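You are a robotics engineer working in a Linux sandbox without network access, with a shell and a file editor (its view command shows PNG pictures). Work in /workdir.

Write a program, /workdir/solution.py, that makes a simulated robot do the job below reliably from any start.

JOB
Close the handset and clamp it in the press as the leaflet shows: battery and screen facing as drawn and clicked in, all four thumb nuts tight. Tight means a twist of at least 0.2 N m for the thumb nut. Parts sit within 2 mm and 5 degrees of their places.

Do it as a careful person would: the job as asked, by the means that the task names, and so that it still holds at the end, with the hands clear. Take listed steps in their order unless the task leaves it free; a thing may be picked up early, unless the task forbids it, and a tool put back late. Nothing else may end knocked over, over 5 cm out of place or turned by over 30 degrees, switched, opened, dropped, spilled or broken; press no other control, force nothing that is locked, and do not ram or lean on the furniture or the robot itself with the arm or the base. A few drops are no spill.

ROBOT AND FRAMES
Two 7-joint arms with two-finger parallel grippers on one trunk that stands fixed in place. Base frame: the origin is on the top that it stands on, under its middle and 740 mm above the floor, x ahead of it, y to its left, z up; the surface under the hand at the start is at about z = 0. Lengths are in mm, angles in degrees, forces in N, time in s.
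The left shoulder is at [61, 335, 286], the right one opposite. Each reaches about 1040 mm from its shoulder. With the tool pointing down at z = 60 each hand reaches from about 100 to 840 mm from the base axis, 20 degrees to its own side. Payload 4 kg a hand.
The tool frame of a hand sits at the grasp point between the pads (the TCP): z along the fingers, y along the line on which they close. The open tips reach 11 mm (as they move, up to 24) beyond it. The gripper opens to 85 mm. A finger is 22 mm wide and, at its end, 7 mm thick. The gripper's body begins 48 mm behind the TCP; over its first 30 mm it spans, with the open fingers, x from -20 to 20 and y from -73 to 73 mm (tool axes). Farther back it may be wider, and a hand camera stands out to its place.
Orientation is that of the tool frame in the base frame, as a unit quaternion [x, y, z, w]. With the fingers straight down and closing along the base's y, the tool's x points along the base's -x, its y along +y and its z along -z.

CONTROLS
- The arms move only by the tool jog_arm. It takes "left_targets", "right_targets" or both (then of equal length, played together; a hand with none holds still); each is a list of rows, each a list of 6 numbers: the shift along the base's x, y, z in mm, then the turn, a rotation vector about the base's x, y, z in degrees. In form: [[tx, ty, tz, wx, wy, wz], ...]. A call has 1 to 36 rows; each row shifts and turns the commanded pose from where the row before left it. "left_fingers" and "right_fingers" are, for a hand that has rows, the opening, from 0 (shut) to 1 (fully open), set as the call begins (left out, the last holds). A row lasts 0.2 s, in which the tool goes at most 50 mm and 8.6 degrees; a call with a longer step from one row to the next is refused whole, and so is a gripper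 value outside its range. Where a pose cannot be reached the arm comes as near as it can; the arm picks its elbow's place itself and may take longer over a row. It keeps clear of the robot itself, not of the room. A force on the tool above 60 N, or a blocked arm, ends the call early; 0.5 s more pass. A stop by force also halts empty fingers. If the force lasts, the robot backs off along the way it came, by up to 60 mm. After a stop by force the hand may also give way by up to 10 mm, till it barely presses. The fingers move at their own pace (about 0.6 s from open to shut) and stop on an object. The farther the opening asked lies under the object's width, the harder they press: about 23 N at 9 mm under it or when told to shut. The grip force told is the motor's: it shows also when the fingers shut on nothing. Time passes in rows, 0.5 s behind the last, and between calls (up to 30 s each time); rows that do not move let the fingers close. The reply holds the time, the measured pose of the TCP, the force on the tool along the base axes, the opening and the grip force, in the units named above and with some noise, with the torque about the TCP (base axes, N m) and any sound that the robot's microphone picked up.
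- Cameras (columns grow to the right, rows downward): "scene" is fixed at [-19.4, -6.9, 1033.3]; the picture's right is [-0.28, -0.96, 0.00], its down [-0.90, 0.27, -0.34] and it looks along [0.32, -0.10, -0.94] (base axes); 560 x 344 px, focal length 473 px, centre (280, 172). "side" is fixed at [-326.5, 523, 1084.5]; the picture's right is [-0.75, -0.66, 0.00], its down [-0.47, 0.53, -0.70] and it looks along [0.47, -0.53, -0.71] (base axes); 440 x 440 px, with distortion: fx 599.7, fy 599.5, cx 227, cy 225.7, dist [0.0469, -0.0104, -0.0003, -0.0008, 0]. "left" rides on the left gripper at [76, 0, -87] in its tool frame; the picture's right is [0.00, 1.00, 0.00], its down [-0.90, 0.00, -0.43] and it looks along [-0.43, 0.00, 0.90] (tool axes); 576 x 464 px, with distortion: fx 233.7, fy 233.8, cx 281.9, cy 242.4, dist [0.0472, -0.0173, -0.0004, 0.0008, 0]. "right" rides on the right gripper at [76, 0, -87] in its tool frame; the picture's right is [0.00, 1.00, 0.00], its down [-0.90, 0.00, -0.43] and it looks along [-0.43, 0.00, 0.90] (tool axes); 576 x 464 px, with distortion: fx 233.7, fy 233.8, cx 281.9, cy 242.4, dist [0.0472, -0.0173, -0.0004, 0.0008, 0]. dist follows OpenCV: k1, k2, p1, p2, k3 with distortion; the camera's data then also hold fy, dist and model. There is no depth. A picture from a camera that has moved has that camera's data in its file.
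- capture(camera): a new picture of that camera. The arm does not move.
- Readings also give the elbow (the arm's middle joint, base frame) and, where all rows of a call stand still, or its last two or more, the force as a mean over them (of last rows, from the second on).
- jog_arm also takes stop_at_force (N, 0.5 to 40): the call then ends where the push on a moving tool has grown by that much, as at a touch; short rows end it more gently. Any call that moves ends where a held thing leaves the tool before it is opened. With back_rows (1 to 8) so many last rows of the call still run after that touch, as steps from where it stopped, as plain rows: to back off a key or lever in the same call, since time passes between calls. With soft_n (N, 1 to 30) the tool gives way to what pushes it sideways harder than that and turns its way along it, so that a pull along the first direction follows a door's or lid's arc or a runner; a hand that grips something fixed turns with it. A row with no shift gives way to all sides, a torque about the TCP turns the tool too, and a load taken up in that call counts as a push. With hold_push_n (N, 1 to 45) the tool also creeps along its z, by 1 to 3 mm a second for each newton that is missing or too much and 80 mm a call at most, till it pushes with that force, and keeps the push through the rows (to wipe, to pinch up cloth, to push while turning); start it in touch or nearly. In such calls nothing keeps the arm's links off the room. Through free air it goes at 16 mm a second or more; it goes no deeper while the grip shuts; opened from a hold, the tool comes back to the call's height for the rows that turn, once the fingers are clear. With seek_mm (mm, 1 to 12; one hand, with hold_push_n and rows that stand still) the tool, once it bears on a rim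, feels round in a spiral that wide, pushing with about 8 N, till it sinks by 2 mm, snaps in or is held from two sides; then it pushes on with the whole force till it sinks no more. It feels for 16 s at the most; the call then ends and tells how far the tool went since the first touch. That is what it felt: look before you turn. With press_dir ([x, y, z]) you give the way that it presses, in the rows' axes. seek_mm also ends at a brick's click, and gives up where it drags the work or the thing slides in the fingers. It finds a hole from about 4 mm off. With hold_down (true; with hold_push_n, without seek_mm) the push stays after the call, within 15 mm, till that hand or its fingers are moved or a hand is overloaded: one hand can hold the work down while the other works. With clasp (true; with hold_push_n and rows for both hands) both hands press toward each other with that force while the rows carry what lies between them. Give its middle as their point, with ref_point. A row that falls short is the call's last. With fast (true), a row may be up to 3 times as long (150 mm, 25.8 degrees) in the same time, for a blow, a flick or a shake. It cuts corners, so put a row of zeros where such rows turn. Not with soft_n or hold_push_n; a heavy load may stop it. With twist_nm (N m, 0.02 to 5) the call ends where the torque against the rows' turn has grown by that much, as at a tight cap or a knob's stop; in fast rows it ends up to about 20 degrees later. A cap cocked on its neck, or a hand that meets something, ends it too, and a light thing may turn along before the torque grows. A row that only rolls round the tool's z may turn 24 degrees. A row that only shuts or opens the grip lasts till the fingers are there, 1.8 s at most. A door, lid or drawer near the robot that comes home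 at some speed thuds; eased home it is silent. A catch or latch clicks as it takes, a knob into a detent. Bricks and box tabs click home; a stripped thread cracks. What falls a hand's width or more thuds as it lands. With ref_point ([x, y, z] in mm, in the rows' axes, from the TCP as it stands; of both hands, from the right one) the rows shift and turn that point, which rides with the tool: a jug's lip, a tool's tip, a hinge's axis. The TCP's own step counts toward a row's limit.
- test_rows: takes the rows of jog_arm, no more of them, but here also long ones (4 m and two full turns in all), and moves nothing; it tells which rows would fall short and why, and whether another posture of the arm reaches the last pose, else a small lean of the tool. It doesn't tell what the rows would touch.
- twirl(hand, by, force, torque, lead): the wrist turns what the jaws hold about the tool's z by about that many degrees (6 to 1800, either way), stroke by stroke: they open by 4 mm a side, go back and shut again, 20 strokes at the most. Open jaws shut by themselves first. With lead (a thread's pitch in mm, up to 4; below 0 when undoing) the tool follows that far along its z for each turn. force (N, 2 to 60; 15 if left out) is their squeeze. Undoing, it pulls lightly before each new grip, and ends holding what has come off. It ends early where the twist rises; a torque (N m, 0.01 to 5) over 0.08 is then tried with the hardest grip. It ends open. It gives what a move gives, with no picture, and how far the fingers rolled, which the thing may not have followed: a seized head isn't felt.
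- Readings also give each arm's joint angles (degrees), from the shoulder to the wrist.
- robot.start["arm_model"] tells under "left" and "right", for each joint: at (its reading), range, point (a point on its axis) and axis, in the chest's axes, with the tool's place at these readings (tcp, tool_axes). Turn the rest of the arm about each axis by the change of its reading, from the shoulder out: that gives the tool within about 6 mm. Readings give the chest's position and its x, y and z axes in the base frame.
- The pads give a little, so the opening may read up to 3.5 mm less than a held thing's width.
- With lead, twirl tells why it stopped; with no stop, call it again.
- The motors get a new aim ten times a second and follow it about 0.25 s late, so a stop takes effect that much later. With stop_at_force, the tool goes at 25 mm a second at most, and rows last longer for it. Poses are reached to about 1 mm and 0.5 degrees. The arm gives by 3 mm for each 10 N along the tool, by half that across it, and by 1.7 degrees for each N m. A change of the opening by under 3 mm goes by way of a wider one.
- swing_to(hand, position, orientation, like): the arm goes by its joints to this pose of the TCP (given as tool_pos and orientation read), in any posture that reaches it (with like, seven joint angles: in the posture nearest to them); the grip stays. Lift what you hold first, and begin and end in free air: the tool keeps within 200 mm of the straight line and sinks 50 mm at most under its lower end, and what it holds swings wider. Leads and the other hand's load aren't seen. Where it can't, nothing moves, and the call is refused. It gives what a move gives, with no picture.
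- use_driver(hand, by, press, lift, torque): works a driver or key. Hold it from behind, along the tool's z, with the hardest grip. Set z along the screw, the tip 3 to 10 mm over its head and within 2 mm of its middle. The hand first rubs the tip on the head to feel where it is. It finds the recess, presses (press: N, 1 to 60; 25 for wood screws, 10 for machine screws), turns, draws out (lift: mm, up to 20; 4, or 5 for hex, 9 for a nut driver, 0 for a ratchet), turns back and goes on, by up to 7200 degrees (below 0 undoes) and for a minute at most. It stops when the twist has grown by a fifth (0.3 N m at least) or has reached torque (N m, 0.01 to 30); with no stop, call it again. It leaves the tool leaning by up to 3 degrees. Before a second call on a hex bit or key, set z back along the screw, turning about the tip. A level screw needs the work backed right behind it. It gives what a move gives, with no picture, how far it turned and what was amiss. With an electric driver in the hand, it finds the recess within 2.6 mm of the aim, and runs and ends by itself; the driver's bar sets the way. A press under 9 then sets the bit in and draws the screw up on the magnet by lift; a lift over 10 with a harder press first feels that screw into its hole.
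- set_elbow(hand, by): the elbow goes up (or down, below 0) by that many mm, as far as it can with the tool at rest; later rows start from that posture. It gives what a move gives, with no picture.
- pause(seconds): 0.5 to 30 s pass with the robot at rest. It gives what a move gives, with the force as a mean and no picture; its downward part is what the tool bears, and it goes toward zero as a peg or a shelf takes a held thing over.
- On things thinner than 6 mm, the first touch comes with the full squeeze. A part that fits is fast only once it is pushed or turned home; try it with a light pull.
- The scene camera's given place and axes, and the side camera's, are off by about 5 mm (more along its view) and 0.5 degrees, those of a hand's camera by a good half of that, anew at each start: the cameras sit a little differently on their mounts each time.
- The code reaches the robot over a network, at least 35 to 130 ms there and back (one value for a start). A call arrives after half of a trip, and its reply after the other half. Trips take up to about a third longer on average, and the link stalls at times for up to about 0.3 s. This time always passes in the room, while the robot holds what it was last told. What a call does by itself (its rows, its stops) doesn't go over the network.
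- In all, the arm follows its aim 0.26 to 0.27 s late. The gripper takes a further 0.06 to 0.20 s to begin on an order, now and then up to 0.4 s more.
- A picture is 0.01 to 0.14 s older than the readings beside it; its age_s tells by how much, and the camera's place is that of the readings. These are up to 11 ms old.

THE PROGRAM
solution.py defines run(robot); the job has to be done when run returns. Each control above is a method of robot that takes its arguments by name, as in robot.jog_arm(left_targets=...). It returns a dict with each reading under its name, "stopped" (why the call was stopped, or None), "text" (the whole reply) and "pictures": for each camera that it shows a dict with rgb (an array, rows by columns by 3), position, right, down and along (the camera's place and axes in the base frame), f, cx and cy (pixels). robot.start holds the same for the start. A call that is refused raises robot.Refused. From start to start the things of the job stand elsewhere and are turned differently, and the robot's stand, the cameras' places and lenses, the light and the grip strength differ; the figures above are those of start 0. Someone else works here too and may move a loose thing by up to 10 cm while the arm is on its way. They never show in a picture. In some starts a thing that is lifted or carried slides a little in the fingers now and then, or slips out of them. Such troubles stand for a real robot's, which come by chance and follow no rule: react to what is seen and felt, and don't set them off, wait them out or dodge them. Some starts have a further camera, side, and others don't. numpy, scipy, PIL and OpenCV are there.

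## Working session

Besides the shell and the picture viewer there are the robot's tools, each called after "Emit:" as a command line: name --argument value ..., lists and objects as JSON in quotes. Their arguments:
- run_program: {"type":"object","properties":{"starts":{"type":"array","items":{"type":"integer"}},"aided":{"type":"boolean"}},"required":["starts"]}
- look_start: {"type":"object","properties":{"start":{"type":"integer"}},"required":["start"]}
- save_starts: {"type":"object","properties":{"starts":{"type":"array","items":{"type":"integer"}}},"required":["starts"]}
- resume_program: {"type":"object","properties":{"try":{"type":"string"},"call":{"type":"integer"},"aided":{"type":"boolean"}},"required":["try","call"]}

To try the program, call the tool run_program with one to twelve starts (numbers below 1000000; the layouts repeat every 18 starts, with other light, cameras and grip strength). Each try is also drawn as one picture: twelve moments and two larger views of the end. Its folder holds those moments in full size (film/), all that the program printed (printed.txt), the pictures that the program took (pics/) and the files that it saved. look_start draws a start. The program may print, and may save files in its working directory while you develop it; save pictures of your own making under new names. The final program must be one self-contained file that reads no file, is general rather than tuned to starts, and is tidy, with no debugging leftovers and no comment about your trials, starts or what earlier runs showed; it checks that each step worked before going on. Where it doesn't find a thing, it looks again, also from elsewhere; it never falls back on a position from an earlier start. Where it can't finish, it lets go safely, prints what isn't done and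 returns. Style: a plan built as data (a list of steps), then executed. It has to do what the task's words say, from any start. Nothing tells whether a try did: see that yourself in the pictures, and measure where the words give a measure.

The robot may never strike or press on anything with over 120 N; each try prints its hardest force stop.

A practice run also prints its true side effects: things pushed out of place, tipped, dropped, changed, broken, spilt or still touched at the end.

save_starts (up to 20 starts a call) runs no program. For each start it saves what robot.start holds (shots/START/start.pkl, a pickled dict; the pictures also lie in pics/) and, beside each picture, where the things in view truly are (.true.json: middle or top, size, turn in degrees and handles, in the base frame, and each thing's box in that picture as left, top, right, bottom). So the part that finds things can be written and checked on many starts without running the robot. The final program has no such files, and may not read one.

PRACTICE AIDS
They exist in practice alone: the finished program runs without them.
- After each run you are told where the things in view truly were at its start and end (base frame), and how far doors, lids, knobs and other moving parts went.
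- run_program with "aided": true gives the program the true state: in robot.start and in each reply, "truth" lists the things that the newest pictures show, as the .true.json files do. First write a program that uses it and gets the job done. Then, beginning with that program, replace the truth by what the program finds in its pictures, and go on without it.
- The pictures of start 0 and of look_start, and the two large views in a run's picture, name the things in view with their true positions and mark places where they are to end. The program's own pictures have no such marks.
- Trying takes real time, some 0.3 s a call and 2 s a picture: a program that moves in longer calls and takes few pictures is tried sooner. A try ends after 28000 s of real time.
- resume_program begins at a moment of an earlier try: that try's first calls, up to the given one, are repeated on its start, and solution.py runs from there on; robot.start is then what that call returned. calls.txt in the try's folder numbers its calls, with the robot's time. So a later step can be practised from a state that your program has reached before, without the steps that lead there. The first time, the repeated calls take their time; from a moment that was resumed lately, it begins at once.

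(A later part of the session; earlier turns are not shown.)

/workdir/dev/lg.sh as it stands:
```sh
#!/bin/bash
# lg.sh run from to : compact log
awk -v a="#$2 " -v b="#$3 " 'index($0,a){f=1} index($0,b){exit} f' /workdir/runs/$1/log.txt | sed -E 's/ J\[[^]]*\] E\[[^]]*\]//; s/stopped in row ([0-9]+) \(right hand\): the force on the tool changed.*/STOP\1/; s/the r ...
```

Emit:
run_program --starts '[0,1,3,11,12,17,4,5,6,8,9,10]' --aided true

```text
start 0: the program ran to its end; ended at 458 s after 305 calls; force stops 0; side effects: none; picture: runs/022_start0/film.png
truly, at the start (base frame, mm): press base middle [345.0, -105.0, 25.0], turned -90.0 degrees; blue silicone pad middle [278.0, 20.0, 16.0], turned -87.0 degrees; red silicone pad middle [420.0, 118.0, 17.0], turned -87.0 degrees; open handset middle [425.0, 28.0, 17.0], turned -87.0 degrees; press plate middle [403.0, -300.0, 22.0], turned -99.0 degrees; stop sleeve middle [262.0, -195.0, 15.0], turned -117.0 degrees; stop sleeve middle [194.0, -283.0, 7.0], turned 82.0 degrees; stop sleeve middle [286.0, -304.0, 15.0], turned 47.0 degrees; stop sleeve middle [447.0, -417.0, 10.0], turned -161.0 degrees; long battery middle [342.0, 188.0, 16.0], turned -87.0 degrees; new screen middle [273.0, 110.0, 16.0], turned -87.0 degrees; thumb nut middle [225.0, -401.0, 13.0], turned 144.0 degrees; thumb nut middle [106.0, -137.0, 8.0], turned -44.0 degrees; thumb nut middle [169.0, -84.0, 8.0], turned 9.0 degrees; thumb nut middle [147.0, -311.0, 8.0], turned 63.0 degrees; leaflet middle [614.0, -105.0, 133.0], turned -90.0 degrees
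truly, at the end (base frame, mm): press base middle [345.0, -105.0, 25.0], turned -90.0 degrees; blue silicone pad middle [345.0, -105.0, 18.0], turned -90.0 degrees; red silicone pad middle [420.0, 118.0, 17.0], turned -87.0 degrees; open handset middle [345.0, -105.0, 23.0], turned -90.0 degrees; press plate middle [403.0, -300.0, 22.0], turned -99.0 degrees; stop sleeve middle [262.0, -195.0, 15.0], turned -117.0 degrees; stop sleeve middle [194.0, -283.0, 7.0], turned 82.0 degrees; stop sleeve middle [286.0, -304.0, 15.0], turned 47.0 degrees; stop sleeve middle [447.0, -417.0, 10.0], turned -161.0 degrees; long battery middle [343.0, -113.0, 25.0], turned -90.0 degrees; new screen middle [273.0, 110.0, 16.0], turned -87.0 degrees; thumb nut middle [225.0, -401.0, 13.0], turned 144.0 degrees; thumb nut middle [106.0, -137.0, 8.0], turned -44.0 degrees; thumb nut middle [169.0, -84.0, 8.0], turned 9.0 degrees; thumb nut middle [147.0, -311.0, 8.0], turned 63.0 degrees; grey cloth tray middle [350.0, -640.0, 15.0], turned -90.0 degrees
[128] click the battery in: the battery is not seen in its place
[212] click the battery in: no battery is to be seen within reach
[297] click the battery in: no battery is to be seen within reach
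[305] Not done: click the battery in; click the screen in; lay the red pad on the screen; put sleeve 1 on its stud; put sleeve 2 on its stud; put sleeve 3 on its stud; put sleeve 4 on its stud; lay the clear plate on; screw on nut 1; screw on nut 2; screw on nut 3; screw on nut 4; tighten nut 1; tighten nut 2; tighten nut 3; tighten nut 4

start 1: the program ran to its end; ended at 1132 s after 549 calls; force stops 0; side effects: none; picture: runs/022_start1/film.png
truly, at the start (base frame, mm): press base middle [295.0, -155.0, 25.0], turned -90.0 degrees; blue silicone pad middle [140.0, -22.0, 16.0], turned -89.0 degrees; red silicone pad middle [285.0, 70.0, 17.0], turned -89.0 degrees; open handset middle [287.0, -20.0, 17.0], turned -89.0 degrees; press plate middle [357.0, -336.0, 22.0], turned -109.0 degrees; stop sleeve middle [129.0, -162.0, 10.0], turned 15.0 degrees; stop sleeve middle [221.0, -403.0, 15.0], turned 93.0 degrees; stop sleeve middle [3.0, -433.0, 10.0], turned -37.0 degrees; stop sleeve middle [80.0, -445.0, 10.0], turned -30.0 degrees; long battery middle [210.0, 144.0, 16.0], turned -89.0 degrees; new screen middle [138.0, 68.0, 16.0], turned -89.0 degrees; thumb nut middle [196.0, -306.0, 13.0], turned 46.0 degrees; thumb nut middle [119.0, -200.0, 8.0], turned 176.0 degrees; thumb nut middle [417.0, -179.0, 8.0], turned -142.0 degrees; thumb nut middle [364.0, -465.0, 8.0], turned 108.0 degrees; leaflet middle [564.0, -155.0, 133.0], turned -90.0 degrees
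truly, at the end (base frame, mm): press base middle [295.0, -155.0, 25.0], turned -90.0 degrees; blue silicone pad middle [295.0, -155.0, 18.0], turned -90.0 degrees; red silicone pad middle [295.0, -155.0, 32.0], turned -90.0 degrees; open handset middle [295.0, -155.0, 23.0], turned -90.0 degrees; press plate middle [296.0, -154.0, 52.0], turned -90.0 degrees; stop sleeve middle [243.0, -203.0, 26.0], turned -123.0 degrees; stop sleeve middle [347.0, -107.0, 26.0], turned -178.0 degrees; stop sleeve middle [243.0, -106.0, 26.0], turned 142.0 degrees; stop sleeve middle [346.0, -203.0, 26.0], turned -31.0 degrees; long battery middle [291.0, -163.0, 24.0], turned -90.0 degrees; new screen middle [295.0, -155.0, 28.0], turned -90.0 degrees; thumb nut middle [196.0, -306.0, 13.0], turned 46.0 degrees; thumb nut middle [119.0, -200.0, 8.0], turned 176.0 degrees; thumb nut middle [243.0, -203.0, 51.0], turned -129.0 degrees; thumb nut middle [347.0, -107.0, 51.0], turned -175.0 degrees; grey cloth tray middle [300.0, -690.0, 15.0], turned -90.0 degrees
[148] click the screen in: the fingers do not hold the screen
[358] lay the clear plate on: the clear plate did not go down into its place
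[508] screw on nut 2: the nut did not come tight on the plate
[528] screw on nut 2: the nut did not come tight on the plate
[543] screw on nut 2: the nut did not come tight on the plate
[549] Not done: screw on nut 2; screw on nut 3; screw on nut 4; tighten nut 1; tighten nut 2; tighten nut 3; tighten nut 4

start 3: the program ran to its end; ended at 936 s after 523 calls; force stops 0; side effects: none; picture: runs/022_start3/film.png
truly, at the start (base frame, mm): press base middle [345.0, -105.0, 25.0], turned -90.0 degrees; blue silicone pad middle [280.0, 15.0, 16.0], turned -90.0 degrees; red silicone pad middle [427.0, 105.0, 17.0], turned -90.0 degrees; open handset middle [427.0, 15.0, 17.0], turned -90.0 degrees; press plate middle [423.0, -290.0, 22.0], turned -90.0 degrees; stop sleeve middle [309.0, -389.0, 15.0], turned -144.0 degrees; stop sleeve middle [194.0, -69.0, 10.0], turned 126.0 degrees; stop sleeve middle [108.0, -162.0, 10.0], turned 37.0 degrees; stop sleeve middle [155.0, -233.0, 10.0], turned 50.0 degrees; long battery middle [353.0, 180.0, 16.0], turned -90.0 degrees; new screen middle [280.0, 105.0, 16.0], turned -90.0 degrees; thumb nut middle [136.0, -87.0, 8.0], turned 127.0 degrees; thumb nut middle [481.0, -135.0, 8.0], turned -51.0 degrees; thumb nut middle [265.0, -414.0, 10.0], turned 17.0 degrees; thumb nut middle [90.0, -207.0, 8.0], turned 116.0 degrees; leaflet middle [614.0, -105.0, 133.0], turned -90.0 degrees
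truly, at the end (base frame, mm): press base middle [345.0, -105.0, 25.0], turned -90.0 degrees; blue silicone pad middle [345.0, -105.0, 18.0], turned -90.0 degrees; red silicone pad middle [345.0, -105.0, 32.0], turned -90.0 degrees; open handset middle [345.0, -105.0, 23.0], turned -90.0 degrees; press plate middle [345.0, -106.0, 52.0], turned -90.0 degrees; stop sleeve middle [397.0, -57.0, 26.0], turned -37.0 degrees; stop sleeve middle [294.0, -152.0, 26.0], turned 172.0 degrees; stop sleeve middle [293.0, -57.0, 26.0], turned 52.0 degrees; stop sleeve middle [397.0, -152.0, 26.0], turned -65.0 degrees; long battery middle [341.0, -113.0, 24.0], turned -90.0 degrees; new screen middle [345.0, -105.0, 28.0], turned -90.0 degrees; thumb nut middle [397.0, -57.0, 51.0], turned 94.0 degrees; thumb nut middle [481.0, -135.0, 8.0], turned -51.0 degrees; thumb nut middle [265.0, -414.0, 10.0], turned 17.0 degrees; thumb nut middle [90.0, -207.0, 8.0], turned 116.0 degrees; grey cloth tray middle [350.0, -640.0, 15.0], turned -90.0 degrees
[319] put sleeve 4 on its stud: the fingers do not hold the sleeve
[489] screw on nut 1: the nut did not come tight on the plate
[505] screw on nut 1: the nut did not come tight on the plate
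[515] screw on nut 1: the nut did not come tight on the plate
[523] Not done: screw on nut 1; screw on nut 2; screw on nut 3; screw on nut 4; tighten nut 1; tighten nut 2; tighten nut 3; tighten nut 4

start 11: the program ran to its end; ended at 1456 s after 525 calls; force stops 0; side effects: none; picture: runs/022_start11/film.png
truly, at the start (base frame, mm): press base middle [345.0, -105.0, 25.0], turned -90.0 degrees; blue silicone pad middle [240.0, 23.0, 16.0], turned -90.0 degrees; red silicone pad middle [387.0, 112.0, 17.0], turned -90.0 degrees; open handset middle [387.0, 22.0, 17.0], turned -90.0 degrees; press plate middle [417.0, -354.0, 22.0], turned 28.0 degrees; stop sleeve middle [108.0, -168.0, 10.0], turned 142.0 degrees; stop sleeve middle [390.0, -226.0, 15.0], turned 57.0 degrees; stop sleeve middle [241.0, -195.0, 15.0], turned -75.0 degrees; stop sleeve middle [438.0, -201.0, 15.0], turned 88.0 degrees; long battery middle [314.0, 188.0, 16.0], turned -90.0 degrees; new screen middle [240.0, 113.0, 16.0], turned -90.0 degrees; thumb nut middle [211.0, -84.0, 8.0], turned -36.0 degrees; thumb nut middle [302.0, -379.0, 13.0], turned -82.0 degrees; thumb nut middle [202.0, -412.0, 10.0], turned -138.0 degrees; thumb nut middle [110.0, -220.0, 8.0], turned 70.0 degrees; leaflet middle [614.0, -105.0, 133.0], turned -90.0 degrees
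truly, at the end (base frame, mm): press base middle [345.0, -105.0, 25.0], turned -90.0 degrees; blue silicone pad middle [345.0, -105.0, 18.0], turned -90.0 degrees; red silicone pad middle [345.0, -105.0, 32.0], turned -90.0 degrees; open handset middle [345.0, -105.0, 23.0], turned -90.0 degrees; press plate middle [344.0, -106.0, 52.0], turned 90.0 degrees; stop sleeve middle [397.0, -153.0, 26.0], turned -7.0 degrees; stop sleeve middle [397.0, -57.0, 26.0], turned 146.0 degrees; stop sleeve middle [293.0, -57.0, 26.0], turned -34.0 degrees; stop sleeve middle [294.0, -153.0, 26.0], turned 161.0 degrees; long battery middle [341.0, -113.0, 24.0], turned -91.0 degrees; new screen middle [345.0, -105.0, 28.0], turned -90.0 degrees; thumb nut middle [397.0, -57.0, 51.0], turned -50.0 degrees; thumb nut middle [293.0, -153.0, 51.0], turned -34.0 degrees; thumb nut middle [397.0, -153.0, 51.0], turned -5.0 degrees; thumb nut middle [293.0, -57.0, 51.0], turned 67.0 degrees; grey cloth tray middle [350.0, -640.0, 15.0], turned -90.0 degrees
[490] screw on nut 4: the nut did not come tight on the plate
[503] screw on nut 4: the nut did not come tight on the plate
[516] screw on nut 4: the nut did not come tight on the plate
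[525] Not done: screw on nut 4; tighten nut 1; tighten nut 2; tighten nut 3; tighten nut 4

start 12: the program ran to its end; ended at 512 s after 369 calls; force stops 0; side effects: none; picture: runs/022_start12/film.png
truly, at the start (base frame, mm): press base middle [345.0, -55.0, 25.0], turned -90.0 degrees; blue silicone pad middle [231.0, 83.0, 16.0], turned -94.0 degrees; red silicone pad middle [384.0, 163.0, 17.0], turned -94.0 degrees; open handset middle [378.0, 73.0, 17.0], turned -94.0 degrees; press plate middle [419.0, -302.0, 22.0], turned -180.0 degrees; stop sleeve middle [298.0, -368.0, 7.0], turned 178.0 degrees; stop sleeve middle [225.0, -279.0, 15.0], turned 107.0 degrees; stop sleeve middle [476.0, -56.0, 10.0], turned 130.0 degrees; stop sleeve middle [311.0, -191.0, 15.0], turned 104.0 degrees; long battery middle [315.0, 243.0, 16.0], turned -94.0 degrees; new screen middle [237.0, 173.0, 16.0], turned -94.0 degrees; thumb nut middle [134.0, -98.0, 8.0], turned 89.0 degrees; thumb nut middle [271.0, -314.0, 13.0], turned 57.0 degrees; thumb nut middle [240.0, -175.0, 13.0], turned 7.0 degrees; thumb nut middle [77.0, -250.0, 8.0], turned 20.0 degrees; leaflet middle [614.0, -55.0, 133.0], turned -90.0 degrees
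truly, at the end (base frame, mm): press base middle [345.0, -55.0, 25.0], turned -90.0 degrees; blue silicone pad middle [345.0, -55.0, 18.0], turned -90.0 degrees; red silicone pad middle [345.0, -55.0, 32.0], turned -90.0 degrees; open handset middle [345.0, -55.0, 23.0], turned -90.0 degrees; press plate middle [419.0, -302.0, 22.0], turned -180.0 degrees; stop sleeve middle [298.0, -368.0, 7.0], turned 178.0 degrees; stop sleeve middle [293.0, -8.0, 26.0], turned -177.0 degrees; stop sleeve middle [292.0, -103.0, 26.0], turned -169.0 degrees; stop sleeve middle [396.0, -7.0, 26.0], turned 176.0 degrees; long battery middle [341.0, -63.0, 24.0], turned -90.0 degrees; new screen middle [345.0, -55.0, 28.0], turned -90.0 degrees; thumb nut middle [134.0, -98.0, 8.0], turned 89.0 degrees; thumb nut middle [271.0, -314.0, 13.0], turned 57.0 degrees; thumb nut middle [240.0, -175.0, 13.0], turned 7.0 degrees; thumb nut middle [77.0, -250.0, 8.0], turned 20.0 degrees; grey cloth tray middle [350.0, -590.0, 15.0], turned -90.0 degrees
[143] click the screen in: the fingers do not hold the screen
[301] put sleeve 4 on its stud: the sleeve is not where it was seen
[333] put sleeve 4 on its stud: no sleeve is to be seen within reach
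[365] put sleeve 4 on its stud: no sleeve is to be seen within reach
[369] Not done: put sleeve 4 on its stud; lay the clear plate on; screw on nut 1; screw on nut 2; screw on nut 3; screw on nut 4; tighten nut 1; tighten nut 2; tighten nut 3; tighten nut 4

start 17: the program ran to its end; ended at 431 s after 284 calls; force stops 0; side effects: none; picture: runs/022_start17/film.png
truly, at the start (base frame, mm): press base middle [345.0, -105.0, 25.0], turned -90.0 degrees; blue silicone pad middle [253.0, 39.0, 16.0], turned -94.0 degrees; red silicone pad middle [406.0, 118.0, 17.0], turned -94.0 degrees; open handset middle [400.0, 28.0, 17.0], turned -94.0 degrees; press plate middle [411.0, -375.0, 22.0], turned 100.0 degrees; stop sleeve middle [151.0, -171.0, 10.0], turned 70.0 degrees; stop sleeve middle [171.0, -275.0, 10.0], turned -125.0 degrees; stop sleeve middle [154.0, -338.0, 10.0], turned -8.0 degrees; stop sleeve middle [424.0, -280.0, 15.0], turned 142.0 degrees; long battery middle [338.0, 198.0, 16.0], turned -94.0 degrees; new screen middle [259.0, 129.0, 16.0], turned -94.0 degrees; thumb nut middle [111.0, -193.0, 8.0], turned 94.0 degrees; thumb nut middle [483.0, -185.0, 13.0], turned 118.0 degrees; thumb nut middle [197.0, -188.0, 10.0], turned 161.0 degrees; thumb nut middle [286.0, -268.0, 13.0], turned -104.0 degrees; parts board middle [353.0, -295.0, 3.0], turned -90.0 degrees
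truly, at the end (base frame, mm): press base middle [345.0, -105.0, 25.0], turned -90.0 degrees; blue silicone pad middle [345.0, -104.0, 18.0], turned -90.0 degrees; red silicone pad middle [406.0, 118.0, 17.0], turned -94.0 degrees; open handset middle [345.0, -105.0, 23.0], turned -90.0 degrees; press plate middle [411.0, -375.0, 22.0], turned 100.0 degrees; stop sleeve middle [151.0, -171.0, 10.0], turned 70.0 degrees; stop sleeve middle [171.0, -275.0, 10.0], turned -125.0 degrees; stop sleeve middle [154.0, -338.0, 10.0], turned -8.0 degrees; stop sleeve middle [424.0, -280.0, 15.0], turned 142.0 degrees; long battery middle [341.0, -114.0, 24.0], turned -90.0 degrees; new screen middle [259.0, 129.0, 16.0], turned -94.0 degrees; thumb nut middle [111.0, -193.0, 8.0], turned 94.0 degrees; thumb nut middle [483.0, -185.0, 13.0], turned 118.0 degrees; thumb nut middle [197.0, -188.0, 10.0], turned 161.0 degrees; thumb nut middle [286.0, -268.0, 13.0], turned -104.0 degrees; grey cloth tray middle [350.0, -640.0, 15.0], turned -90.0 degrees
[112] click the battery in: the fingers do not hold the battery
[192] click the battery in: no battery is to be seen within reach
[276] click the battery in: no battery is to be seen within reach
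[284] Not done: click the battery in; click the screen in; lay the red pad on the screen; put sleeve 1 on its stud; put sleeve 2 on its stud; put sleeve 3 on its stud; put sleeve 4 on its stud; lay the clear plate on; screw on nut 1; screw on nut 2; screw on nut 3; screw on nut 4; tighten nut 1; tighten nut 2; tighten nut 3; tighten nut 4

start 4: the program ran to its end; ended at 1122 s after 453 calls; force stops 0; side effects: none; picture: runs/022_start4/film.png
truly, at the start (base frame, mm): press base middle [345.0, -105.0, 25.0], turned -90.0 degrees; blue silicone pad middle [239.0, 31.0, 16.0], turned -89.0 degrees; red silicone pad middle [384.0, 123.0, 17.0], turned -89.0 degrees; open handset middle [386.0, 33.0, 17.0], turned -89.0 degrees; press plate middle [423.0, -290.0, 22.0], turned -90.0 degrees; stop sleeve middle [187.0, -47.0, 10.0], turned -109.0 degrees; stop sleeve middle [218.0, -87.0, 10.0], turned -148.0 degrees; stop sleeve middle [184.0, -322.0, 10.0], turned 92.0 degrees; stop sleeve middle [114.0, -391.0, 10.0], turned -77.0 degrees; long battery middle [309.0, 197.0, 16.0], turned -89.0 degrees; new screen middle [237.0, 121.0, 16.0], turned -89.0 degrees; thumb nut middle [304.0, -343.0, 13.0], turned -162.0 degrees; thumb nut middle [101.0, -176.0, 8.0], turned -21.0 degrees; thumb nut middle [296.0, -284.0, 13.0], turned -8.0 degrees; thumb nut middle [110.0, -115.0, 8.0], turned -92.0 degrees; parts board middle [353.0, -295.0, 3.0], turned -90.0 degrees
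truly, at the end (base frame, mm): press base middle [344.0, -106.0, 25.0], turned -89.0 degrees; blue silicone pad middle [344.0, -106.0, 18.0], turned -89.0 degrees; red silicone pad middle [345.0, -106.0, 32.0], turned -89.0 degrees; open handset middle [345.0, -106.0, 23.0], turned -89.0 degrees; press plate middle [344.0, -106.0, 52.0], turned -89.0 degrees; stop sleeve middle [293.0, -154.0, 26.0], turned -70.0 degrees; stop sleeve middle [396.0, -57.0, 26.0], turned -98.0 degrees; stop sleeve middle [292.0, -58.0, 26.0], turned 155.0 degrees; stop sleeve middle [397.0, -153.0, 26.0], turned -100.0 degrees; long battery middle [341.0, -115.0, 24.0], turned -89.0 degrees; new screen middle [345.0, -106.0, 28.0], turned -89.0 degrees; thumb nut middle [396.0, -58.0, 51.0], turned -106.0 degrees; thumb nut middle [101.0, -176.0, 8.0], turned -21.0 degrees; thumb nut middle [293.0, -155.0, 51.0], turned 10.0 degrees; thumb nut middle [292.0, -59.0, 51.0], turned -115.0 degrees; grey cloth tray middle [350.0, -640.0, 15.0], turned -90.0 degrees
[422] screw on nut 3: the nut did not come tight on the plate
[432] screw on nut 3: the nut did not come tight on the plate
[447] screw on nut 3: the nut did not come tight on the plate
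[453] Not done: screw on nut 3; screw on nut 4; tighten nut 1; tighten nut 2; tighten nut 3; tighten nut 4

start 5: the program ran to its end; ended at 1218 s after 510 calls; force stops 0; side effects: none; picture: runs/022_start5/film.png
truly, at the start (base frame, mm): press base middle [295.0, -55.0, 25.0], turned -90.0 degrees; blue silicone pad middle [226.0, 69.0, 16.0], turned -88.0 degrees; red silicone pad middle [371.0, 163.0, 17.0], turned -88.0 degrees; open handset middle [373.0, 73.0, 17.0], turned -88.0 degrees; press plate middle [373.0, -240.0, 22.0], turned -90.0 degrees; stop sleeve middle [98.0, -16.0, 10.0], turned -14.0 degrees; stop sleeve middle [408.0, -85.0, 10.0], turned -61.0 degrees; stop sleeve middle [161.0, -13.0, 10.0], turned -117.0 degrees; stop sleeve middle [195.0, -273.0, 15.0], turned 61.0 degrees; long battery middle [295.0, 236.0, 16.0], turned -88.0 degrees; new screen middle [224.0, 159.0, 16.0], turned -88.0 degrees; thumb nut middle [21.0, -216.0, 8.0], turned -57.0 degrees; thumb nut middle [109.0, -118.0, 8.0], turned 86.0 degrees; thumb nut middle [109.0, -239.0, 8.0], turned -14.0 degrees; thumb nut middle [252.0, -253.0, 13.0], turned 84.0 degrees; leaflet middle [564.0, -55.0, 133.0], turned -90.0 degrees
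truly, at the end (base frame, mm): press base middle [296.0, -56.0, 25.0], turned -90.0 degrees; blue silicone pad middle [295.0, -56.0, 18.0], turned -91.0 degrees; red silicone pad middle [296.0, -56.0, 32.0], turned -91.0 degrees; open handset middle [296.0, -55.0, 23.0], turned -91.0 degrees; press plate middle [296.0, -56.0, 52.0], turned -90.0 degrees; stop sleeve middle [347.0, -104.0, 26.0], turned -87.0 degrees; stop sleeve middle [243.0, -103.0, 26.0], turned -2.0 degrees; stop sleeve middle [348.0, -8.0, 26.0], turned -103.0 degrees; stop sleeve middle [243.0, -7.0, 26.0], turned 101.0 degrees; long battery middle [291.0, -64.0, 24.0], turned -90.0 degrees; new screen middle [296.0, -55.0, 28.0], turned -91.0 degrees; thumb nut middle [21.0, -216.0, 8.0], turned -57.0 degrees; thumb nut middle [348.0, -8.0, 51.0], turned 68.0 degrees; thumb nut middle [244.0, -7.0, 51.0], turned -12.0 degrees; thumb nut middle [243.0, -103.0, 51.0], turned 111.0 degrees; grey cloth tray middle [300.0, -590.0, 15.0], turned -90.0 degrees
[163] lay the red pad on the screen: the fingers do not hold the red pad
[474] screw on nut 3: the nut did not come tight on the plate
[489] screw on nut 3: the nut did not come tight on the plate
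[504] screw on nut 3: the nut did not come tight on the plate
[510] Not done: screw on nut 3; screw on nut 4; tighten nut 1; tighten nut 2; tighten nut 3; tighten nut 4

start 6: the program ran to its end; ended at 1458 s after 528 calls; force stops 0; side effects: none; picture: runs/022_start6/film.png
truly, at the start (base frame, mm): press base middle [295.0, -105.0, 25.0], turned -90.0 degrees; blue silicone pad middle [230.0, 15.0, 16.0], turned -90.0 degrees; red silicone pad middle [377.0, 105.0, 17.0], turned -90.0 degrees; open handset middle [377.0, 15.0, 17.0], turned -90.0 degrees; press plate middle [373.0, -290.0, 22.0], turned -90.0 degrees; stop sleeve middle [50.0, -52.0, 10.0], turned 142.0 degrees; stop sleeve middle [412.0, -373.0, 15.0], turned -28.0 degrees; stop sleeve middle [159.0, -103.0, 10.0], turned 167.0 degrees; stop sleeve middle [327.0, -387.0, 15.0], turned -56.0 degrees; long battery middle [303.0, 180.0, 16.0], turned -90.0 degrees; new screen middle [230.0, 105.0, 16.0], turned -90.0 degrees; thumb nut middle [109.0, -201.0, 8.0], turned -159.0 degrees; thumb nut middle [83.0, -132.0, 8.0], turned -138.0 degrees; thumb nut middle [193.0, -237.0, 13.0], turned -34.0 degrees; thumb nut middle [118.0, -48.0, 8.0], turned 135.0 degrees; leaflet middle [567.0, -108.0, 133.0], turned -90.0 degrees
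truly, at the end (base frame, mm): press base middle [295.0, -105.0, 25.0], turned -90.0 degrees; blue silicone pad middle [295.0, -105.0, 18.0], turned -90.0 degrees; red silicone pad middle [295.0, -105.0, 32.0], turned -90.0 degrees; open handset middle [295.0, -105.0, 23.0], turned -90.0 degrees; press plate middle [295.0, -105.0, 52.0], turned -90.0 degrees; stop sleeve middle [347.0, -153.0, 26.0], turned 82.0 degrees; stop sleeve middle [243.0, -58.0, 26.0], turned 140.0 degrees; stop sleeve middle [243.0, -153.0, 26.0], turned -150.0 degrees; stop sleeve middle [346.0, -57.0, 26.0], turned 66.0 degrees; long battery middle [291.0, -114.0, 24.0], turned -90.0 degrees; new screen middle [295.0, -105.0, 28.0], turned -90.0 degrees; thumb nut middle [347.0, -153.0, 51.0], turned 113.0 degrees; thumb nut middle [243.0, -153.0, 51.0], turned 160.0 degrees; thumb nut middle [243.0, -57.0, 51.0], turned -48.0 degrees; thumb nut middle [347.0, -57.0, 51.0], turned 132.0 degrees; grey cloth tray middle [300.0, -640.0, 15.0], turned -90.0 degrees
[528] The handset is closed and clamped.

start 8: the program ran to its end; ended at 766 s after 432 calls; force stops 0; side effects: none; picture: runs/022_start8/film.png
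truly, at the start (base frame, mm): press base middle [345.0, -55.0, 25.0], turned -90.0 degrees; blue silicone pad middle [253.0, 91.0, 16.0], turned -93.0 degrees; red silicone pad middle [405.0, 173.0, 17.0], turned -93.0 degrees; open handset middle [400.0, 83.0, 17.0], turned -93.0 degrees; press plate middle [370.0, -206.0, 22.0], turned 77.0 degrees; stop sleeve middle [98.0, -241.0, 10.0], turned -19.0 degrees; stop sleeve middle [367.0, -329.0, 15.0], turned -114.0 degrees; stop sleeve middle [145.0, -186.0, 10.0], turned -32.0 degrees; stop sleeve middle [108.0, -198.0, 10.0], turned -123.0 degrees; long battery middle [336.0, 252.0, 16.0], turned -93.0 degrees; new screen middle [259.0, 181.0, 16.0], turned -93.0 degrees; thumb nut middle [485.0, -133.0, 13.0], turned 114.0 degrees; thumb nut middle [260.0, -244.0, 13.0], turned -174.0 degrees; thumb nut middle [480.0, -9.0, 8.0], turned 100.0 degrees; thumb nut middle [171.0, -93.0, 8.0], turned 27.0 degrees; parts board middle [331.0, 159.0, 7.0], turned -93.0 degrees
truly, at the end (base frame, mm): press base middle [345.0, -55.0, 25.0], turned -90.0 degrees; blue silicone pad middle [345.0, -55.0, 18.0], turned -90.0 degrees; red silicone pad middle [345.0, -55.0, 32.0], turned -91.0 degrees; open handset middle [345.0, -55.0, 23.0], turned -91.0 degrees; press plate middle [344.0, -54.0, 52.0], turned 90.0 degrees; stop sleeve middle [397.0, -103.0, 26.0], turned -151.0 degrees; stop sleeve middle [397.0, -7.0, 26.0], turned -9.0 degrees; stop sleeve middle [292.0, -102.0, 26.0], turned 177.0 degrees; stop sleeve middle [293.0, -7.0, 26.0], turned -134.0 degrees; long battery middle [341.0, -63.0, 24.0], turned -91.0 degrees; new screen middle [345.0, -55.0, 28.0], turned -90.0 degrees; thumb nut middle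 [485.0, -133.0, 13.0], turned 114.0 degrees; thumb nut middle [260.0, -244.0, 13.0], turned -174.0 degrees; thumb nut middle [480.0, -9.0, 8.0], turned 100.0 degrees; thumb nut middle [397.0, -7.0, 51.0], turned 9.0 degrees; grey cloth tray middle [350.0, -590.0, 15.0], turned -90.0 degrees
[96] lay the open handset on the pad: the open handset did not go down into its place
[393] screw on nut 1: the nut did not come tight on the plate
[406] screw on nut 1: the nut did not come tight on the plate
[424] screw on nut 1: the nut did not come tight on the plate
[432] Not done: screw on nut 1; screw on nut 2; screw on nut 3; screw on nut 4; tighten nut 1; tighten nut 2; tighten nut 3; tighten nut 4

start 9: the program ran to its end; ended at 440 s after 311 calls; force stops 0; side effects: none; picture: runs/022_start9/film.png
truly, at the start (base frame, mm): press base middle [295.0, -55.0, 25.0], turned -90.0 degrees; blue silicone pad middle [206.0, 69.0, 16.0], turned -89.0 degrees; red silicone pad middle [351.0, 162.0, 17.0], turned -89.0 degrees; open handset middle [353.0, 72.0, 17.0], turned -89.0 degrees; press plate middle [373.0, -240.0, 22.0], turned -90.0 degrees; stop sleeve middle [437.0, -15.0, 10.0], turned -161.0 degrees; stop sleeve middle [432.0, -138.0, 15.0], turned 107.0 degrees; stop sleeve middle [269.0, -227.0, 15.0], turned 69.0 degrees; stop sleeve middle [21.0, -255.0, 10.0], turned -77.0 degrees; long battery middle [275.0, 235.0, 16.0], turned -89.0 degrees; new screen middle [204.0, 159.0, 16.0], turned -89.0 degrees; thumb nut middle [419.0, -73.0, 8.0], turned -12.0 degrees; thumb nut middle [176.0, -91.0, 8.0], turned -89.0 degrees; thumb nut middle [94.0, -149.0, 8.0], turned 176.0 degrees; thumb nut middle [128.0, -52.0, 8.0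], turned 150.0 degrees; leaflet middle [564.0, -55.0, 133.0], turned -90.0 degrees
truly, at the end (base frame, mm): press base middle [295.0, -55.0, 25.0], turned -90.0 degrees; blue silicone pad middle [295.0, -55.0, 18.0], turned -90.0 degrees; red silicone pad middle [295.0, -55.0, 32.0], turned -90.0 degrees; open handset middle [295.0, -55.0, 23.0], turned -90.0 degrees; press plate middle [373.0, -240.0, 22.0], turned -90.0 degrees; stop sleeve middle [244.0, -7.0, 26.0], turned 111.0 degrees; stop sleeve middle [348.0, -7.0, 26.0], turned 152.0 degrees; stop sleeve middle [242.0, -103.0, 26.0], turned -39.0 degrees; stop sleeve middle [21.0, -255.0, 10.0], turned -77.0 degrees; long battery middle [291.0, -63.0, 24.0], turned -90.0 degrees; new screen middle [295.0, -55.0, 28.0], turned -90.0 degrees; thumb nut middle [419.0, -73.0, 8.0], turned -12.0 degrees; thumb nut middle [176.0, -91.0, 8.0], turned -89.0 degrees; thumb nut middle [94.0, -149.0, 8.0], turned 176.0 degrees; thumb nut middle [128.0, -52.0, 8.0], turned 150.0 degrees; grey cloth tray middle [300.0, -590.0, 15.0], turned -90.0 degrees
[245] put sleeve 4 on its stud: there is no clear way for the hand
[276] put sleeve 4 on its stud: there is no clear way for the hand
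[306] put sleeve 4 on its stud: there is no clear way for the hand
[311] Not done: put sleeve 4 on its stud; lay the clear plate on; screw on nut 1; screw on nut 2; screw on nut 3; screw on nut 4; tighten nut 1; tighten nut 2; tighten nut 3; tighten nut 4

start 10: the program ran to its end; ended at 1358 s after 462 calls; force stops 0; side effects: none; picture: runs/022_start10/film.png
truly, at the start (base frame, mm): press base middle [345.0, -55.0, 25.0], turned -90.0 degrees; blue silicone pad middle [280.0, 65.0, 16.0], turned -90.0 degrees; red silicone pad middle [427.0, 155.0, 17.0], turned -90.0 degrees; open handset middle [427.0, 65.0, 17.0], turned -90.0 degrees; press plate middle [423.0, -240.0, 22.0], turned -90.0 degrees; stop sleeve middle [268.0, -214.0, 15.0], turned -164.0 degrees; stop sleeve middle [193.0, -94.0, 10.0], turned 41.0 degrees; stop sleeve middle [161.0, -57.0, 10.0], turned -142.0 degrees; stop sleeve middle [304.0, -260.0, 15.0], turned 113.0 degrees; long battery middle [353.0, 230.0, 16.0], turned -90.0 degrees; new screen middle [280.0, 155.0, 16.0], turned -90.0 degrees; thumb nut middle [475.0, -58.0, 8.0], turned 71.0 degrees; thumb nut middle [119.0, 39.0, 8.0], turned 62.0 degrees; thumb nut middle [256.0, -154.0, 13.0], turned 88.0 degrees; thumb nut middle [353.0, -336.0, 13.0], turned -125.0 degrees; leaflet middle [614.0, -55.0, 133.0], turned -90.0 degrees
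truly, at the end (base frame, mm): press base middle [345.0, -55.0, 25.0], turned -90.0 degrees; blue silicone pad middle [346.0, -55.0, 18.0], turned -90.0 degrees; red silicone pad middle [345.0, -56.0, 32.0], turned -90.0 degrees; open handset middle [345.0, -55.0, 23.0], turned -90.0 degrees; press plate middle [345.0, -55.0, 52.0], turned -90.0 degrees; stop sleeve middle [397.0, -104.0, 26.0], turned 65.0 degrees; stop sleeve middle [397.0, -8.0, 26.0], turned 84.0 degrees; stop sleeve middle [294.0, -7.0, 26.0], turned -141.0 degrees; stop sleeve middle [293.0, -103.0, 26.0], turned -170.0 degrees; long battery middle [341.0, -64.0, 24.0], turned -90.0 degrees; new screen middle [345.0, -55.0, 28.0], turned -90.0 degrees; thumb nut middle [293.0, -7.0, 51.0], turned 68.0 degrees; thumb nut middle [397.0, -103.0, 51.0], turned -108.0 degrees; thumb nut middle [293.0, -103.0, 51.0], turned 62.0 degrees; thumb nut middle [397.0, -7.0, 51.0], turned -101.0 degrees; grey cloth tray middle [350.0, -590.0, 15.0], turned -90.0 degrees
[462] The handset is closed and clamped.
```

```bash
cd /workdir/dev; for s in 1 3 11 4 5 8 6 10; do echo "-- $s"; grep -B1 "twirl" ../runs/022_start$s/log.txt | sed -E 's/ J\[[^]]*\] E\[[^]]*\]//' | awk '/twirl/{match($0,/\[[^]]*\] h/); p=substr($0,RSTART,RLENGTH-2); match(prev,/\[[^]]*\] h/); q=substr(prev,RSTART,RLENGTH-2); split($0,a," "); match($0,/Tz.*/); print a[1],a[3],a[5],q,p,substr($0,RSTART,150)} {prev=$0}' | sed -E 's/(by=[0-9]+)\.[0-9]*/\1/' | cut -c1-215 | head -8; done
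```

```text
-- 1
#471 by=1800 torq=0.08 [347.6, -107.5, 76.6] [345.9, -106.4, 73.8] Tz-0.07 fingers rolled: 950.0 | strokes: 6
#472 by=1692 torq=0.08 [345.9, -106.4, 73.8] [346.6, -106.6, 70.6] Tz0.02 fingers rolled: 900.0 | strokes: 6
#473 by=540 torq=0.08 [346.6, -106.6, 70.6] [347.8, -106.9, 69.5] Tz0.03 fingers rolled: 219.0 | strokes: 4 | stopped: the twist at the wrist rose to the torque asked for
#505 by=1800 torq=0.08 [244.0, -202.5, 76.1] [244.0, -202.5, 76.6] Tz0.01 fingers rolled: 800.0 | strokes: 5
#506 by=1800 torq=0.08 [244.0, -202.5, 76.6] [243.6, -202.1, 76.1] Tz-0.02 fingers rolled: 720.0 | strokes: 5
#507 by=1800 torq=0.08 [243.6, -202.1, 76.1] [243.8, -202.3, 75.9] Tz0.03 fingers rolled: 541.0 | strokes: 6 | stopped: the twist at the wrist rose to the torque asked for
#527 by=1620 torq=0.08 [244.0, -202.9, 72.8] [243.5, -202.4, 72.8] Tz0.01 fingers rolled: 1.0 | strokes: 2 | stopped: the twist at the wrist rose to the torque asked for
#542 by=1620 torq=0.08 [244.4, -202.6, 73.2] [244.3, -202.2, 73.3] Tz-0.05 fingers rolled: 1.0 | strokes: 2 | stopped: the twist at the wrist rose to the torque asked for
-- 3
#486 by=1800 torq=0.08 [397.2, -56.7, 76.9] [397.3, -56.4, 75.2] Tz-0.01 fingers rolled: 940.0 | strokes: 6
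#487 by=1800 torq=0.08 [397.3, -56.4, 75.2] [396.6, -56.3, 72.9] Tz0.00 fingers rolled: 900.0 | strokes: 6
#488 by=1260 torq=0.08 [396.6, -56.3, 72.9] [396.7, -56.5, 72.6] Tz0.00 fingers rolled: 219.0 | strokes: 4 | stopped: the twist at the wrist rose to the torque asked for
#504 by=1620 torq=0.08 [397.1, -56.6, 73.6] [397.2, -56.6, 73.5] Tz0.00 fingers rolled: 11.0 | strokes: 2 | stopped: the twist at the wrist rose to the torque asked for
#514 by=1620 torq=0.08 [397.3, -57.4, 74.4] [397.0, -57.0, 74.6] Tz-0.02 fingers rolled: 0.0 | strokes: 2 | stopped: the twist at the wrist rose to the torque asked for
-- 11
#341 by=1800 torq=0.08 [398.0, -56.6, 76.9] [397.3, -56.8, 73.6] Tz0.00 fingers rolled: 940.0 | strokes: 6
#342 by=1511 torq=0.08 [397.3, -56.8, 73.6] [396.9, -56.7, 71.4] Tz0.00 fingers rolled: 900.0 | strokes: 6
#343 by=720 torq=0.08 [396.9, -56.7, 71.4] [397.4, -56.7, 71.2] Tz-0.02 fingers rolled: 193.0 | strokes: 4 | stopped: the twist at the wrist rose to the torque asked for
#380 by=1800 torq=0.08 [293.2, -153.1, 78.0] [293.5, -153.8, 75.9] Tz0.02 fingers rolled: 950.0 | strokes: 6
#381 by=1800 torq=0.08 [293.5, -153.8, 75.9] [293.0, -154.0, 73.4] Tz0.00 fingers rolled: 890.0 | strokes: 6
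#382 by=1044 torq=0.08 [293.0, -154.0, 73.4] [293.0, -153.9, 73.0] Tz0.04 fingers rolled: 218.0 | strokes: 4 | stopped: the twist at the wrist rose to the torque asked for
#436 by=1800 torq=0.08 [293.3, -56.0, 76.8] [292.7, -57.0, 73.7] Tz0.03 fingers rolled: 940.0 | strokes: 6
#437 by=1584 torq=0.08 [292.7, -57.0, 73.7] [293.1, -56.8, 71.3] Tz0.02 fingers rolled: 900.0 | strokes: 6
-- 4
#344 by=1800 torq=0.08 [397.5, -56.7, 76.8] [397.2, -57.2, 74.2] Tz0.00 fingers rolled: 940.0 | strokes: 6
#345 by=1764 torq=0.08 [397.2, -57.2, 74.2] [397.6, -57.2, 72.3] Tz-0.02 fingers rolled: 900.0 | strokes: 6
#346 by=1080 torq=0.08 [397.6, -57.2, 72.3] [397.3, -57.4, 72.3] Tz-0.02 fingers rolled: 218.0 | strokes: 4 | stopped: the twist at the wrist rose to the torque asked for
#380 by=1800 torq=0.08 [292.9, -153.3, 77.0] [292.9, -153.5, 73.7] Tz0.01 fingers rolled: 950.0 | strokes: 6
#381 by=1512 torq=0.08 [292.9, -153.5, 73.7] [293.5, -153.4, 71.7] Tz0.03 fingers rolled: 890.0 | strokes: 6
#382 by=792 torq=0.08 [293.5, -153.4, 71.7] [293.1, -153.3, 71.1] Tz-0.01 fingers rolled: 218.0 | strokes: 4 | stopped: the twist at the wrist rose to the torque asked for
#419 by=1800 torq=0.08 [293.3, -57.3, 76.4] [291.5, -59.3, 74.1] Tz-0.03 fingers rolled: 940.0 | strokes: 6
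#420 by=1800 torq=0.08 [291.5, -59.3, 74.1] [291.6, -59.0, 73.5] Tz0.00 fingers rolled: 900.0 | strokes: 6
-- 5
#376 by=1800 torq=0.08 [347.4, -6.2, 77.1] [348.2, -8.2, 75.2] Tz0.02 fingers rolled: 930.0 | strokes: 6
#377 by=1800 torq=0.08 [348.2, -8.2, 75.2] [347.6, -7.8, 72.7] Tz0.02 fingers rolled: 900.0 | strokes: 6
#378 by=1116 torq=0.08 [347.6, -7.8, 72.7] [348.1, -7.8, 72.4] Tz-0.04 fingers rolled: 219.0 | strokes: 4 | stopped: the twist at the wrist rose to the torque asked for
#426 by=1800 torq=0.08 [243.6, -102.5, 77.3] [243.2, -103.6, 75.5] Tz0.00 fingers rolled: 950.0 | strokes: 6
#427 by=1800 torq=0.08 [243.2, -103.6, 75.5] [243.1, -103.5, 72.6] Tz-0.02 fingers rolled: 900.0 | strokes: 6
#428 by=1007 torq=0.08 [243.1, -103.5, 72.6] [243.5, -104.0, 72.0] Tz0.00 fingers rolled: 218.0 | strokes: 4 | stopped: the twist at the wrist rose to the torque asked for
#471 by=1800 torq=0.08 [243.9, -6.7, 77.2] [243.6, -7.3, 75.1] Tz0.00 fingers rolled: 930.0 | strokes: 6
#472 by=1800 torq=0.08 [243.6, -7.3, 75.1] [243.5, -7.1, 73.9] Tz-0.01 fingers rolled: 900.0 | strokes: 6
-- 8
#390 by=1800 torq=0.08 [397.1, -6.2, 77.0] [397.1, -7.1, 75.1] Tz-0.03 fingers rolled: 930.0 | strokes: 6
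#391 by=1800 torq=0.08 [397.1, -7.1, 75.1] [397.1, -7.3, 73.6] Tz-0.02 fingers rolled: 900.0 | strokes: 6
#392 by=1475 torq=0.08 [397.1, -7.3, 73.6] [397.8, -7.8, 72.7] Tz0.00 fingers rolled: 258.0 | strokes: 4 | stopped: the twist at the wrist rose to the torque asked for
#405 by=1620 torq=0.08 [398.0, -6.5, 73.8] [398.4, -6.8, 73.5] Tz0.00 fingers rolled: 11.0 | strokes: 2 | stopped: the twist at the wrist rose to the torque asked for
#423 by=1620 torq=0.08 [398.5, -6.3, 73.2] [398.7, -6.4, 73.4] Tz0.00 fingers rolled: 2.0 | strokes: 2 | stopped: the twist at the wrist rose to the torque asked for
-- 6
#327 by=1800 torq=0.08 [347.2, -57.1, 76.5] [347.2, -57.1, 74.0] Tz-0.01 fingers rolled: 940.0 | strokes: 6
#328 by=1800 torq=0.08 [347.2, -57.1, 74.0] [347.6, -57.1, 72.2] Tz0.00 fingers rolled: 900.0 | strokes: 6
#329 by=1152 torq=0.08 [347.6, -57.1, 72.2] [347.3, -57.0, 71.8] Tz0.00 fingers rolled: 218.0 | strokes: 4 | stopped: the twist at the wrist rose to the torque asked for
#384 by=1800 torq=0.08 [242.9, -153.0, 76.9] [243.5, -153.2, 73.8] Tz0.01 fingers rolled: 960.0 | strokes: 6
#385 by=1583 torq=0.08 [243.5, -153.2, 73.8] [244.4, -153.5, 71.0] Tz0.02 fingers rolled: 900.0 | strokes: 6
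#386 by=575 torq=0.08 [244.4, -153.5, 71.0] [243.8, -153.7, 70.4] Tz-0.05 fingers rolled: 219.0 | strokes: 4 | stopped: the twist at the wrist rose to the torque asked for
#432 by=1800 torq=0.08 [243.5, -57.3, 76.9] [242.7, -57.1, 74.1] Tz0.02 fingers rolled: 940.0 | strokes: 6
#433 by=1691 torq=0.08 [242.7, -57.1, 74.1] [242.9, -57.5, 72.0] Tz0.02 fingers rolled: 900.0 | strokes: 6
-- 10
#326 by=1800 torq=0.08 [397.6, -6.3, 76.3] [396.8, -6.9, 73.4] Tz0.01 fingers rolled: 930.0 | strokes: 6
#327 by=1656 torq=0.08 [396.8, -6.9, 73.4] [397.9, -6.9, 72.0] Tz0.02 fingers rolled: 900.0 | strokes: 6
#328 by=1152 torq=0.08 [397.9, -6.9, 72.0] [396.9, -6.6, 71.6] Tz0.00 fingers rolled: 258.0 | strokes: 4 | stopped: the twist at the wrist rose to the torque asked for
#365 by=1800 torq=0.08 [293.2, -102.2, 76.6] [292.9, -103.0, 74.6] Tz0.02 fingers rolled: 950.0 | strokes: 6
#366 by=1800 torq=0.08 [292.9, -103.0, 74.6] [292.8, -103.1, 72.0] Tz0.01 fingers rolled: 900.0 | strokes: 6
#367 by=1044 torq=0.08 [292.8, -103.1, 72.0] [293.1, -103.0, 71.5] Tz0.01 fingers rolled: 219.0 | strokes: 4 | stopped: the twist at the wrist rose to the torque asked for
#402 by=1800 torq=0.08 [293.7, -6.6, 76.5] [293.3, -7.0, 74.2] Tz0.00 fingers rolled: 940.0 | strokes: 6
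#403 by=1800 torq=0.08 [293.3, -7.0, 74.2] [293.0, -7.1, 72.0] Tz-0.03 fingers rolled: 900.0 | strokes: 6
```

```bash
cd /workdir/dev; ./lg.sh 022_start0 98 130 190; echo; ./lg.sh 022_start17 96 116 220
```

```text
  #98 j2 t170/342 [344.4, -104.4, 85.7] h0.2 tilt0.3 gap67.4 F[0 0 0] 
  #100 capture v021 inspect open handset
@   measure score 0.65 err [-0.6  0.2  0.   0.   0.  -0.1]
@ inspect open handset off [-0.6  0.2  0.   0.   0.  -0.1] at [ 344.3 -104.4   23.5] slope 0.0 err [-0.7  0.6  0. ] yaw -0.1 ttilt 0
=== click the battery in  (call 100, t 171)
  #101 j8 fing=45 t173/346 [342.2, 187.6, 85.8] h3.4 tilt0.2 gap45.2 F[-1  0  0] 
  #103 capture v022 confirm battery
@ confirm battery at [342.3 188.8  16. ] slope 0.0 err [0.3 0.8 0. ] yaw 0.2 ttilt 0
  #104 j1 t175/348 [342.6, 189.7, 63.8] h2.9 tilt0.1 gap45.2 F[ 0 -1  0] 
  #105 j6 stop=6 t177/350 [342.0, 189.5, 38.1] h2.9 tilt0.4 gap45.2 F[1 1 0] 
  #106 j1 t178/350 [343.1, 188.5, 39.7] h3.4 tilt0.1 gap45.2 F[0 0 0] 
  #107 j1 t179/351 [341.8, 188.8, 36.8] h3.4 tilt0.2 gap45.2 F[0 0 0] 
  #108 j1 t179/352 [341.9, 188.7, 39.1] h2.9 tilt0.1 gap45.2 F[0 0 0] 
  #109 j1 t180/352 [342.3, 190.0, 38.3] h3.4 tilt0.5 gap45.2 F[1 0 0] 
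  #110 j1 t181/353 [343.0, 188.7, 37.8] h2.9 tilt0.1 gap45.2 F[1 0 0] 
  #111 j1 t182/353 [341.7, 187.9, 38.2] h3.4 tilt0.1 gap45.2 F[ 1 -1 -1] 
  #112 j1 fing=24 t184/355 [341.7, 187.9, 38.3] h3.4 tilt0.1 gap33.4 F[0 0 1] 
  #113 j2 t185/356 [342.1, 188.3, 86.1] h2.7 tilt0.1 gap33.4 F[ 0 -1  1] 
  #114 j8 t187/358 [339.5, -112.0, 100.0] h0.2 tilt0.2 gap32.5 F[-1  0  0] 
  #116 capture v023 gauge battery
@ gauge battery change [-0.3 -0.1  0.6 -0.   0.2  0. ] at [ 339.2 -111.4   76.9] slope 0.4 err [-0.8  0.6 -1.1] yaw 0.2 ttilt 0
  #117 j1 t189/361 [341.3, -112.3, 59.7] h0.2 tilt0.3 gap32.5 F[-1  0  0] 
  #118 j6 stop=7 t191/364 [341.3, -112.7, 49.3] h0.2 tilt0.3 gap32.5 F[0 1 2] STOP6
@ lower short 3.0
  #119 j1 fing=41 t192/365 [342.6, -112.1, 49.2] h-0.3 tilt0.4 gap41.0 F[-1  0  0] 
  #120 j2 t193/365 [341.2, -112.7, 96.1] h-0.3 tilt0.4 gap41.0 F[0 1 0] 
  #122 capture v024 inspect battery
@   measure score 0.35 err [2.1 0.6 0.  0.  0.  0.1]
  #123 j12 fing=85 t197/370 [340.8, -112.6, 98.2] h90.3 tilt0.4 gap85.2 F[1 0 0] 
  #125 capture v025 inspect battery
@   measure score 0.36 err [ 2.2  1.6  0.   0.   0.  -0. ]
  #126 j14 fing=85 t202/374 [340.4, -112.9, 96.6] h-14.9 tilt0.3 gap85.2 F[0 0 0] 
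  #128 capture v026 inspect battery
@   measure score 0.41 err [2.1 1.  0.  0.  0.  0.6]
SETBACK in inspect the battery is not seen in its place
PRINT click the battery in: the battery is not seen in its place
  #129 j1 fing=85 t204/377 [340.7, -112.5, 97.0] h-14.7 tilt0.3 gap85.2 F[ 1 -1  0] 

  #97 capture v021 inspect open handset
@   measure score 0.63 err [-0.7 -0.3  0.   0.   0.  -0.1]
@ inspect open handset off [-0.7 -0.3  0.   0.   0.  -0.1] at [ 344.7 -104.6   23.5] slope 0.0 err [-0.3  0.4  0. ] yaw -0.0 ttilt 0
=== click the battery in  (call 97, t 154)
  #98 j8 fing=45 t158/332 [339.3, 198.5, 85.8] h-4.1 tilt0.1 gap45.3 F[0 0 0] 
  #100 capture v022 confirm battery
@ confirm battery at [338.4 198.5  16. ] slope 0.0 err [0.4 0.5 0. ] yaw -0.0 ttilt 0
  #101 j1 t160/334 [338.4, 197.3, 63.7] h-4.1 tilt0.1 gap45.3 F[ 0  0 -1] 
  #102 j6 stop=6 t162/335 [338.8, 199.5, 39.9] h-3.6 tilt0.4 gap45.3 F[0 0 0] 
  #103 j1 t162/336 [338.4, 198.0, 37.8] h-4.1 tilt0.3 gap45.3 F[0 0 0] 
  #104 j1 fing=24 t164/338 [338.4, 198.0, 37.9] h-4.1 tilt0.3 gap32.8 F[0 0 0] 
  #105 j2 t165/339 [337.4, 199.3, 86.1] h-4.1 tilt0.0 gap32.8 F[-1  1 -2] 
  #106 j9 t168/342 [340.0, -111.7, 100.7] h-0.1 tilt0.2 gap32.8 F[-1  1 -1] 
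  #108 capture v023 gauge battery
@ gauge battery change [-1.4 -0.2  0.2  0.  -0.2 -0.1] at [ 338.6 -111.4   78.2] slope 0.3 err [-0.4  0.6 -0.8] yaw -0.0 ttilt 0
  #109 j2 t171/345 [343.4, -112.5, 59.3] h-0.1 tilt0.1 gap32.8 F[ 0 -1 -1] 
  #110 j1 t172/346 [343.6, -112.6, 59.7] h-0.1 tilt0.1 gap24.2 F[0 0 0] stopped in row 1 (right hand): the held thing left the tool; the commanded pose is now the measured one
  #111 j1 t172/347 [342.1, -112.4, 59.9] h-0.1 tilt0.2 gap24.2 F[0 0 0] 
  #112 j6 stop=7 t174/348 [341.3, -112.6, 49.5] h-0.1 tilt0.2 gap24.2 F[0 0 2] heard: snap | STOP6
@ lower short 3.6
PRINT click the battery in: the fingers do not hold the battery
  #113 j1 fing=34 t175/349 [342.1, -113.2, 49.3] h-0.1 tilt0.2 gap34.4 F[ 0 -1  2] 
  #114 j10 stop=10 t178/350 [342.5, -112.5, 97.7] h-0.1 tilt0.2 gap34.4 F[ 1  0 -1] 
```

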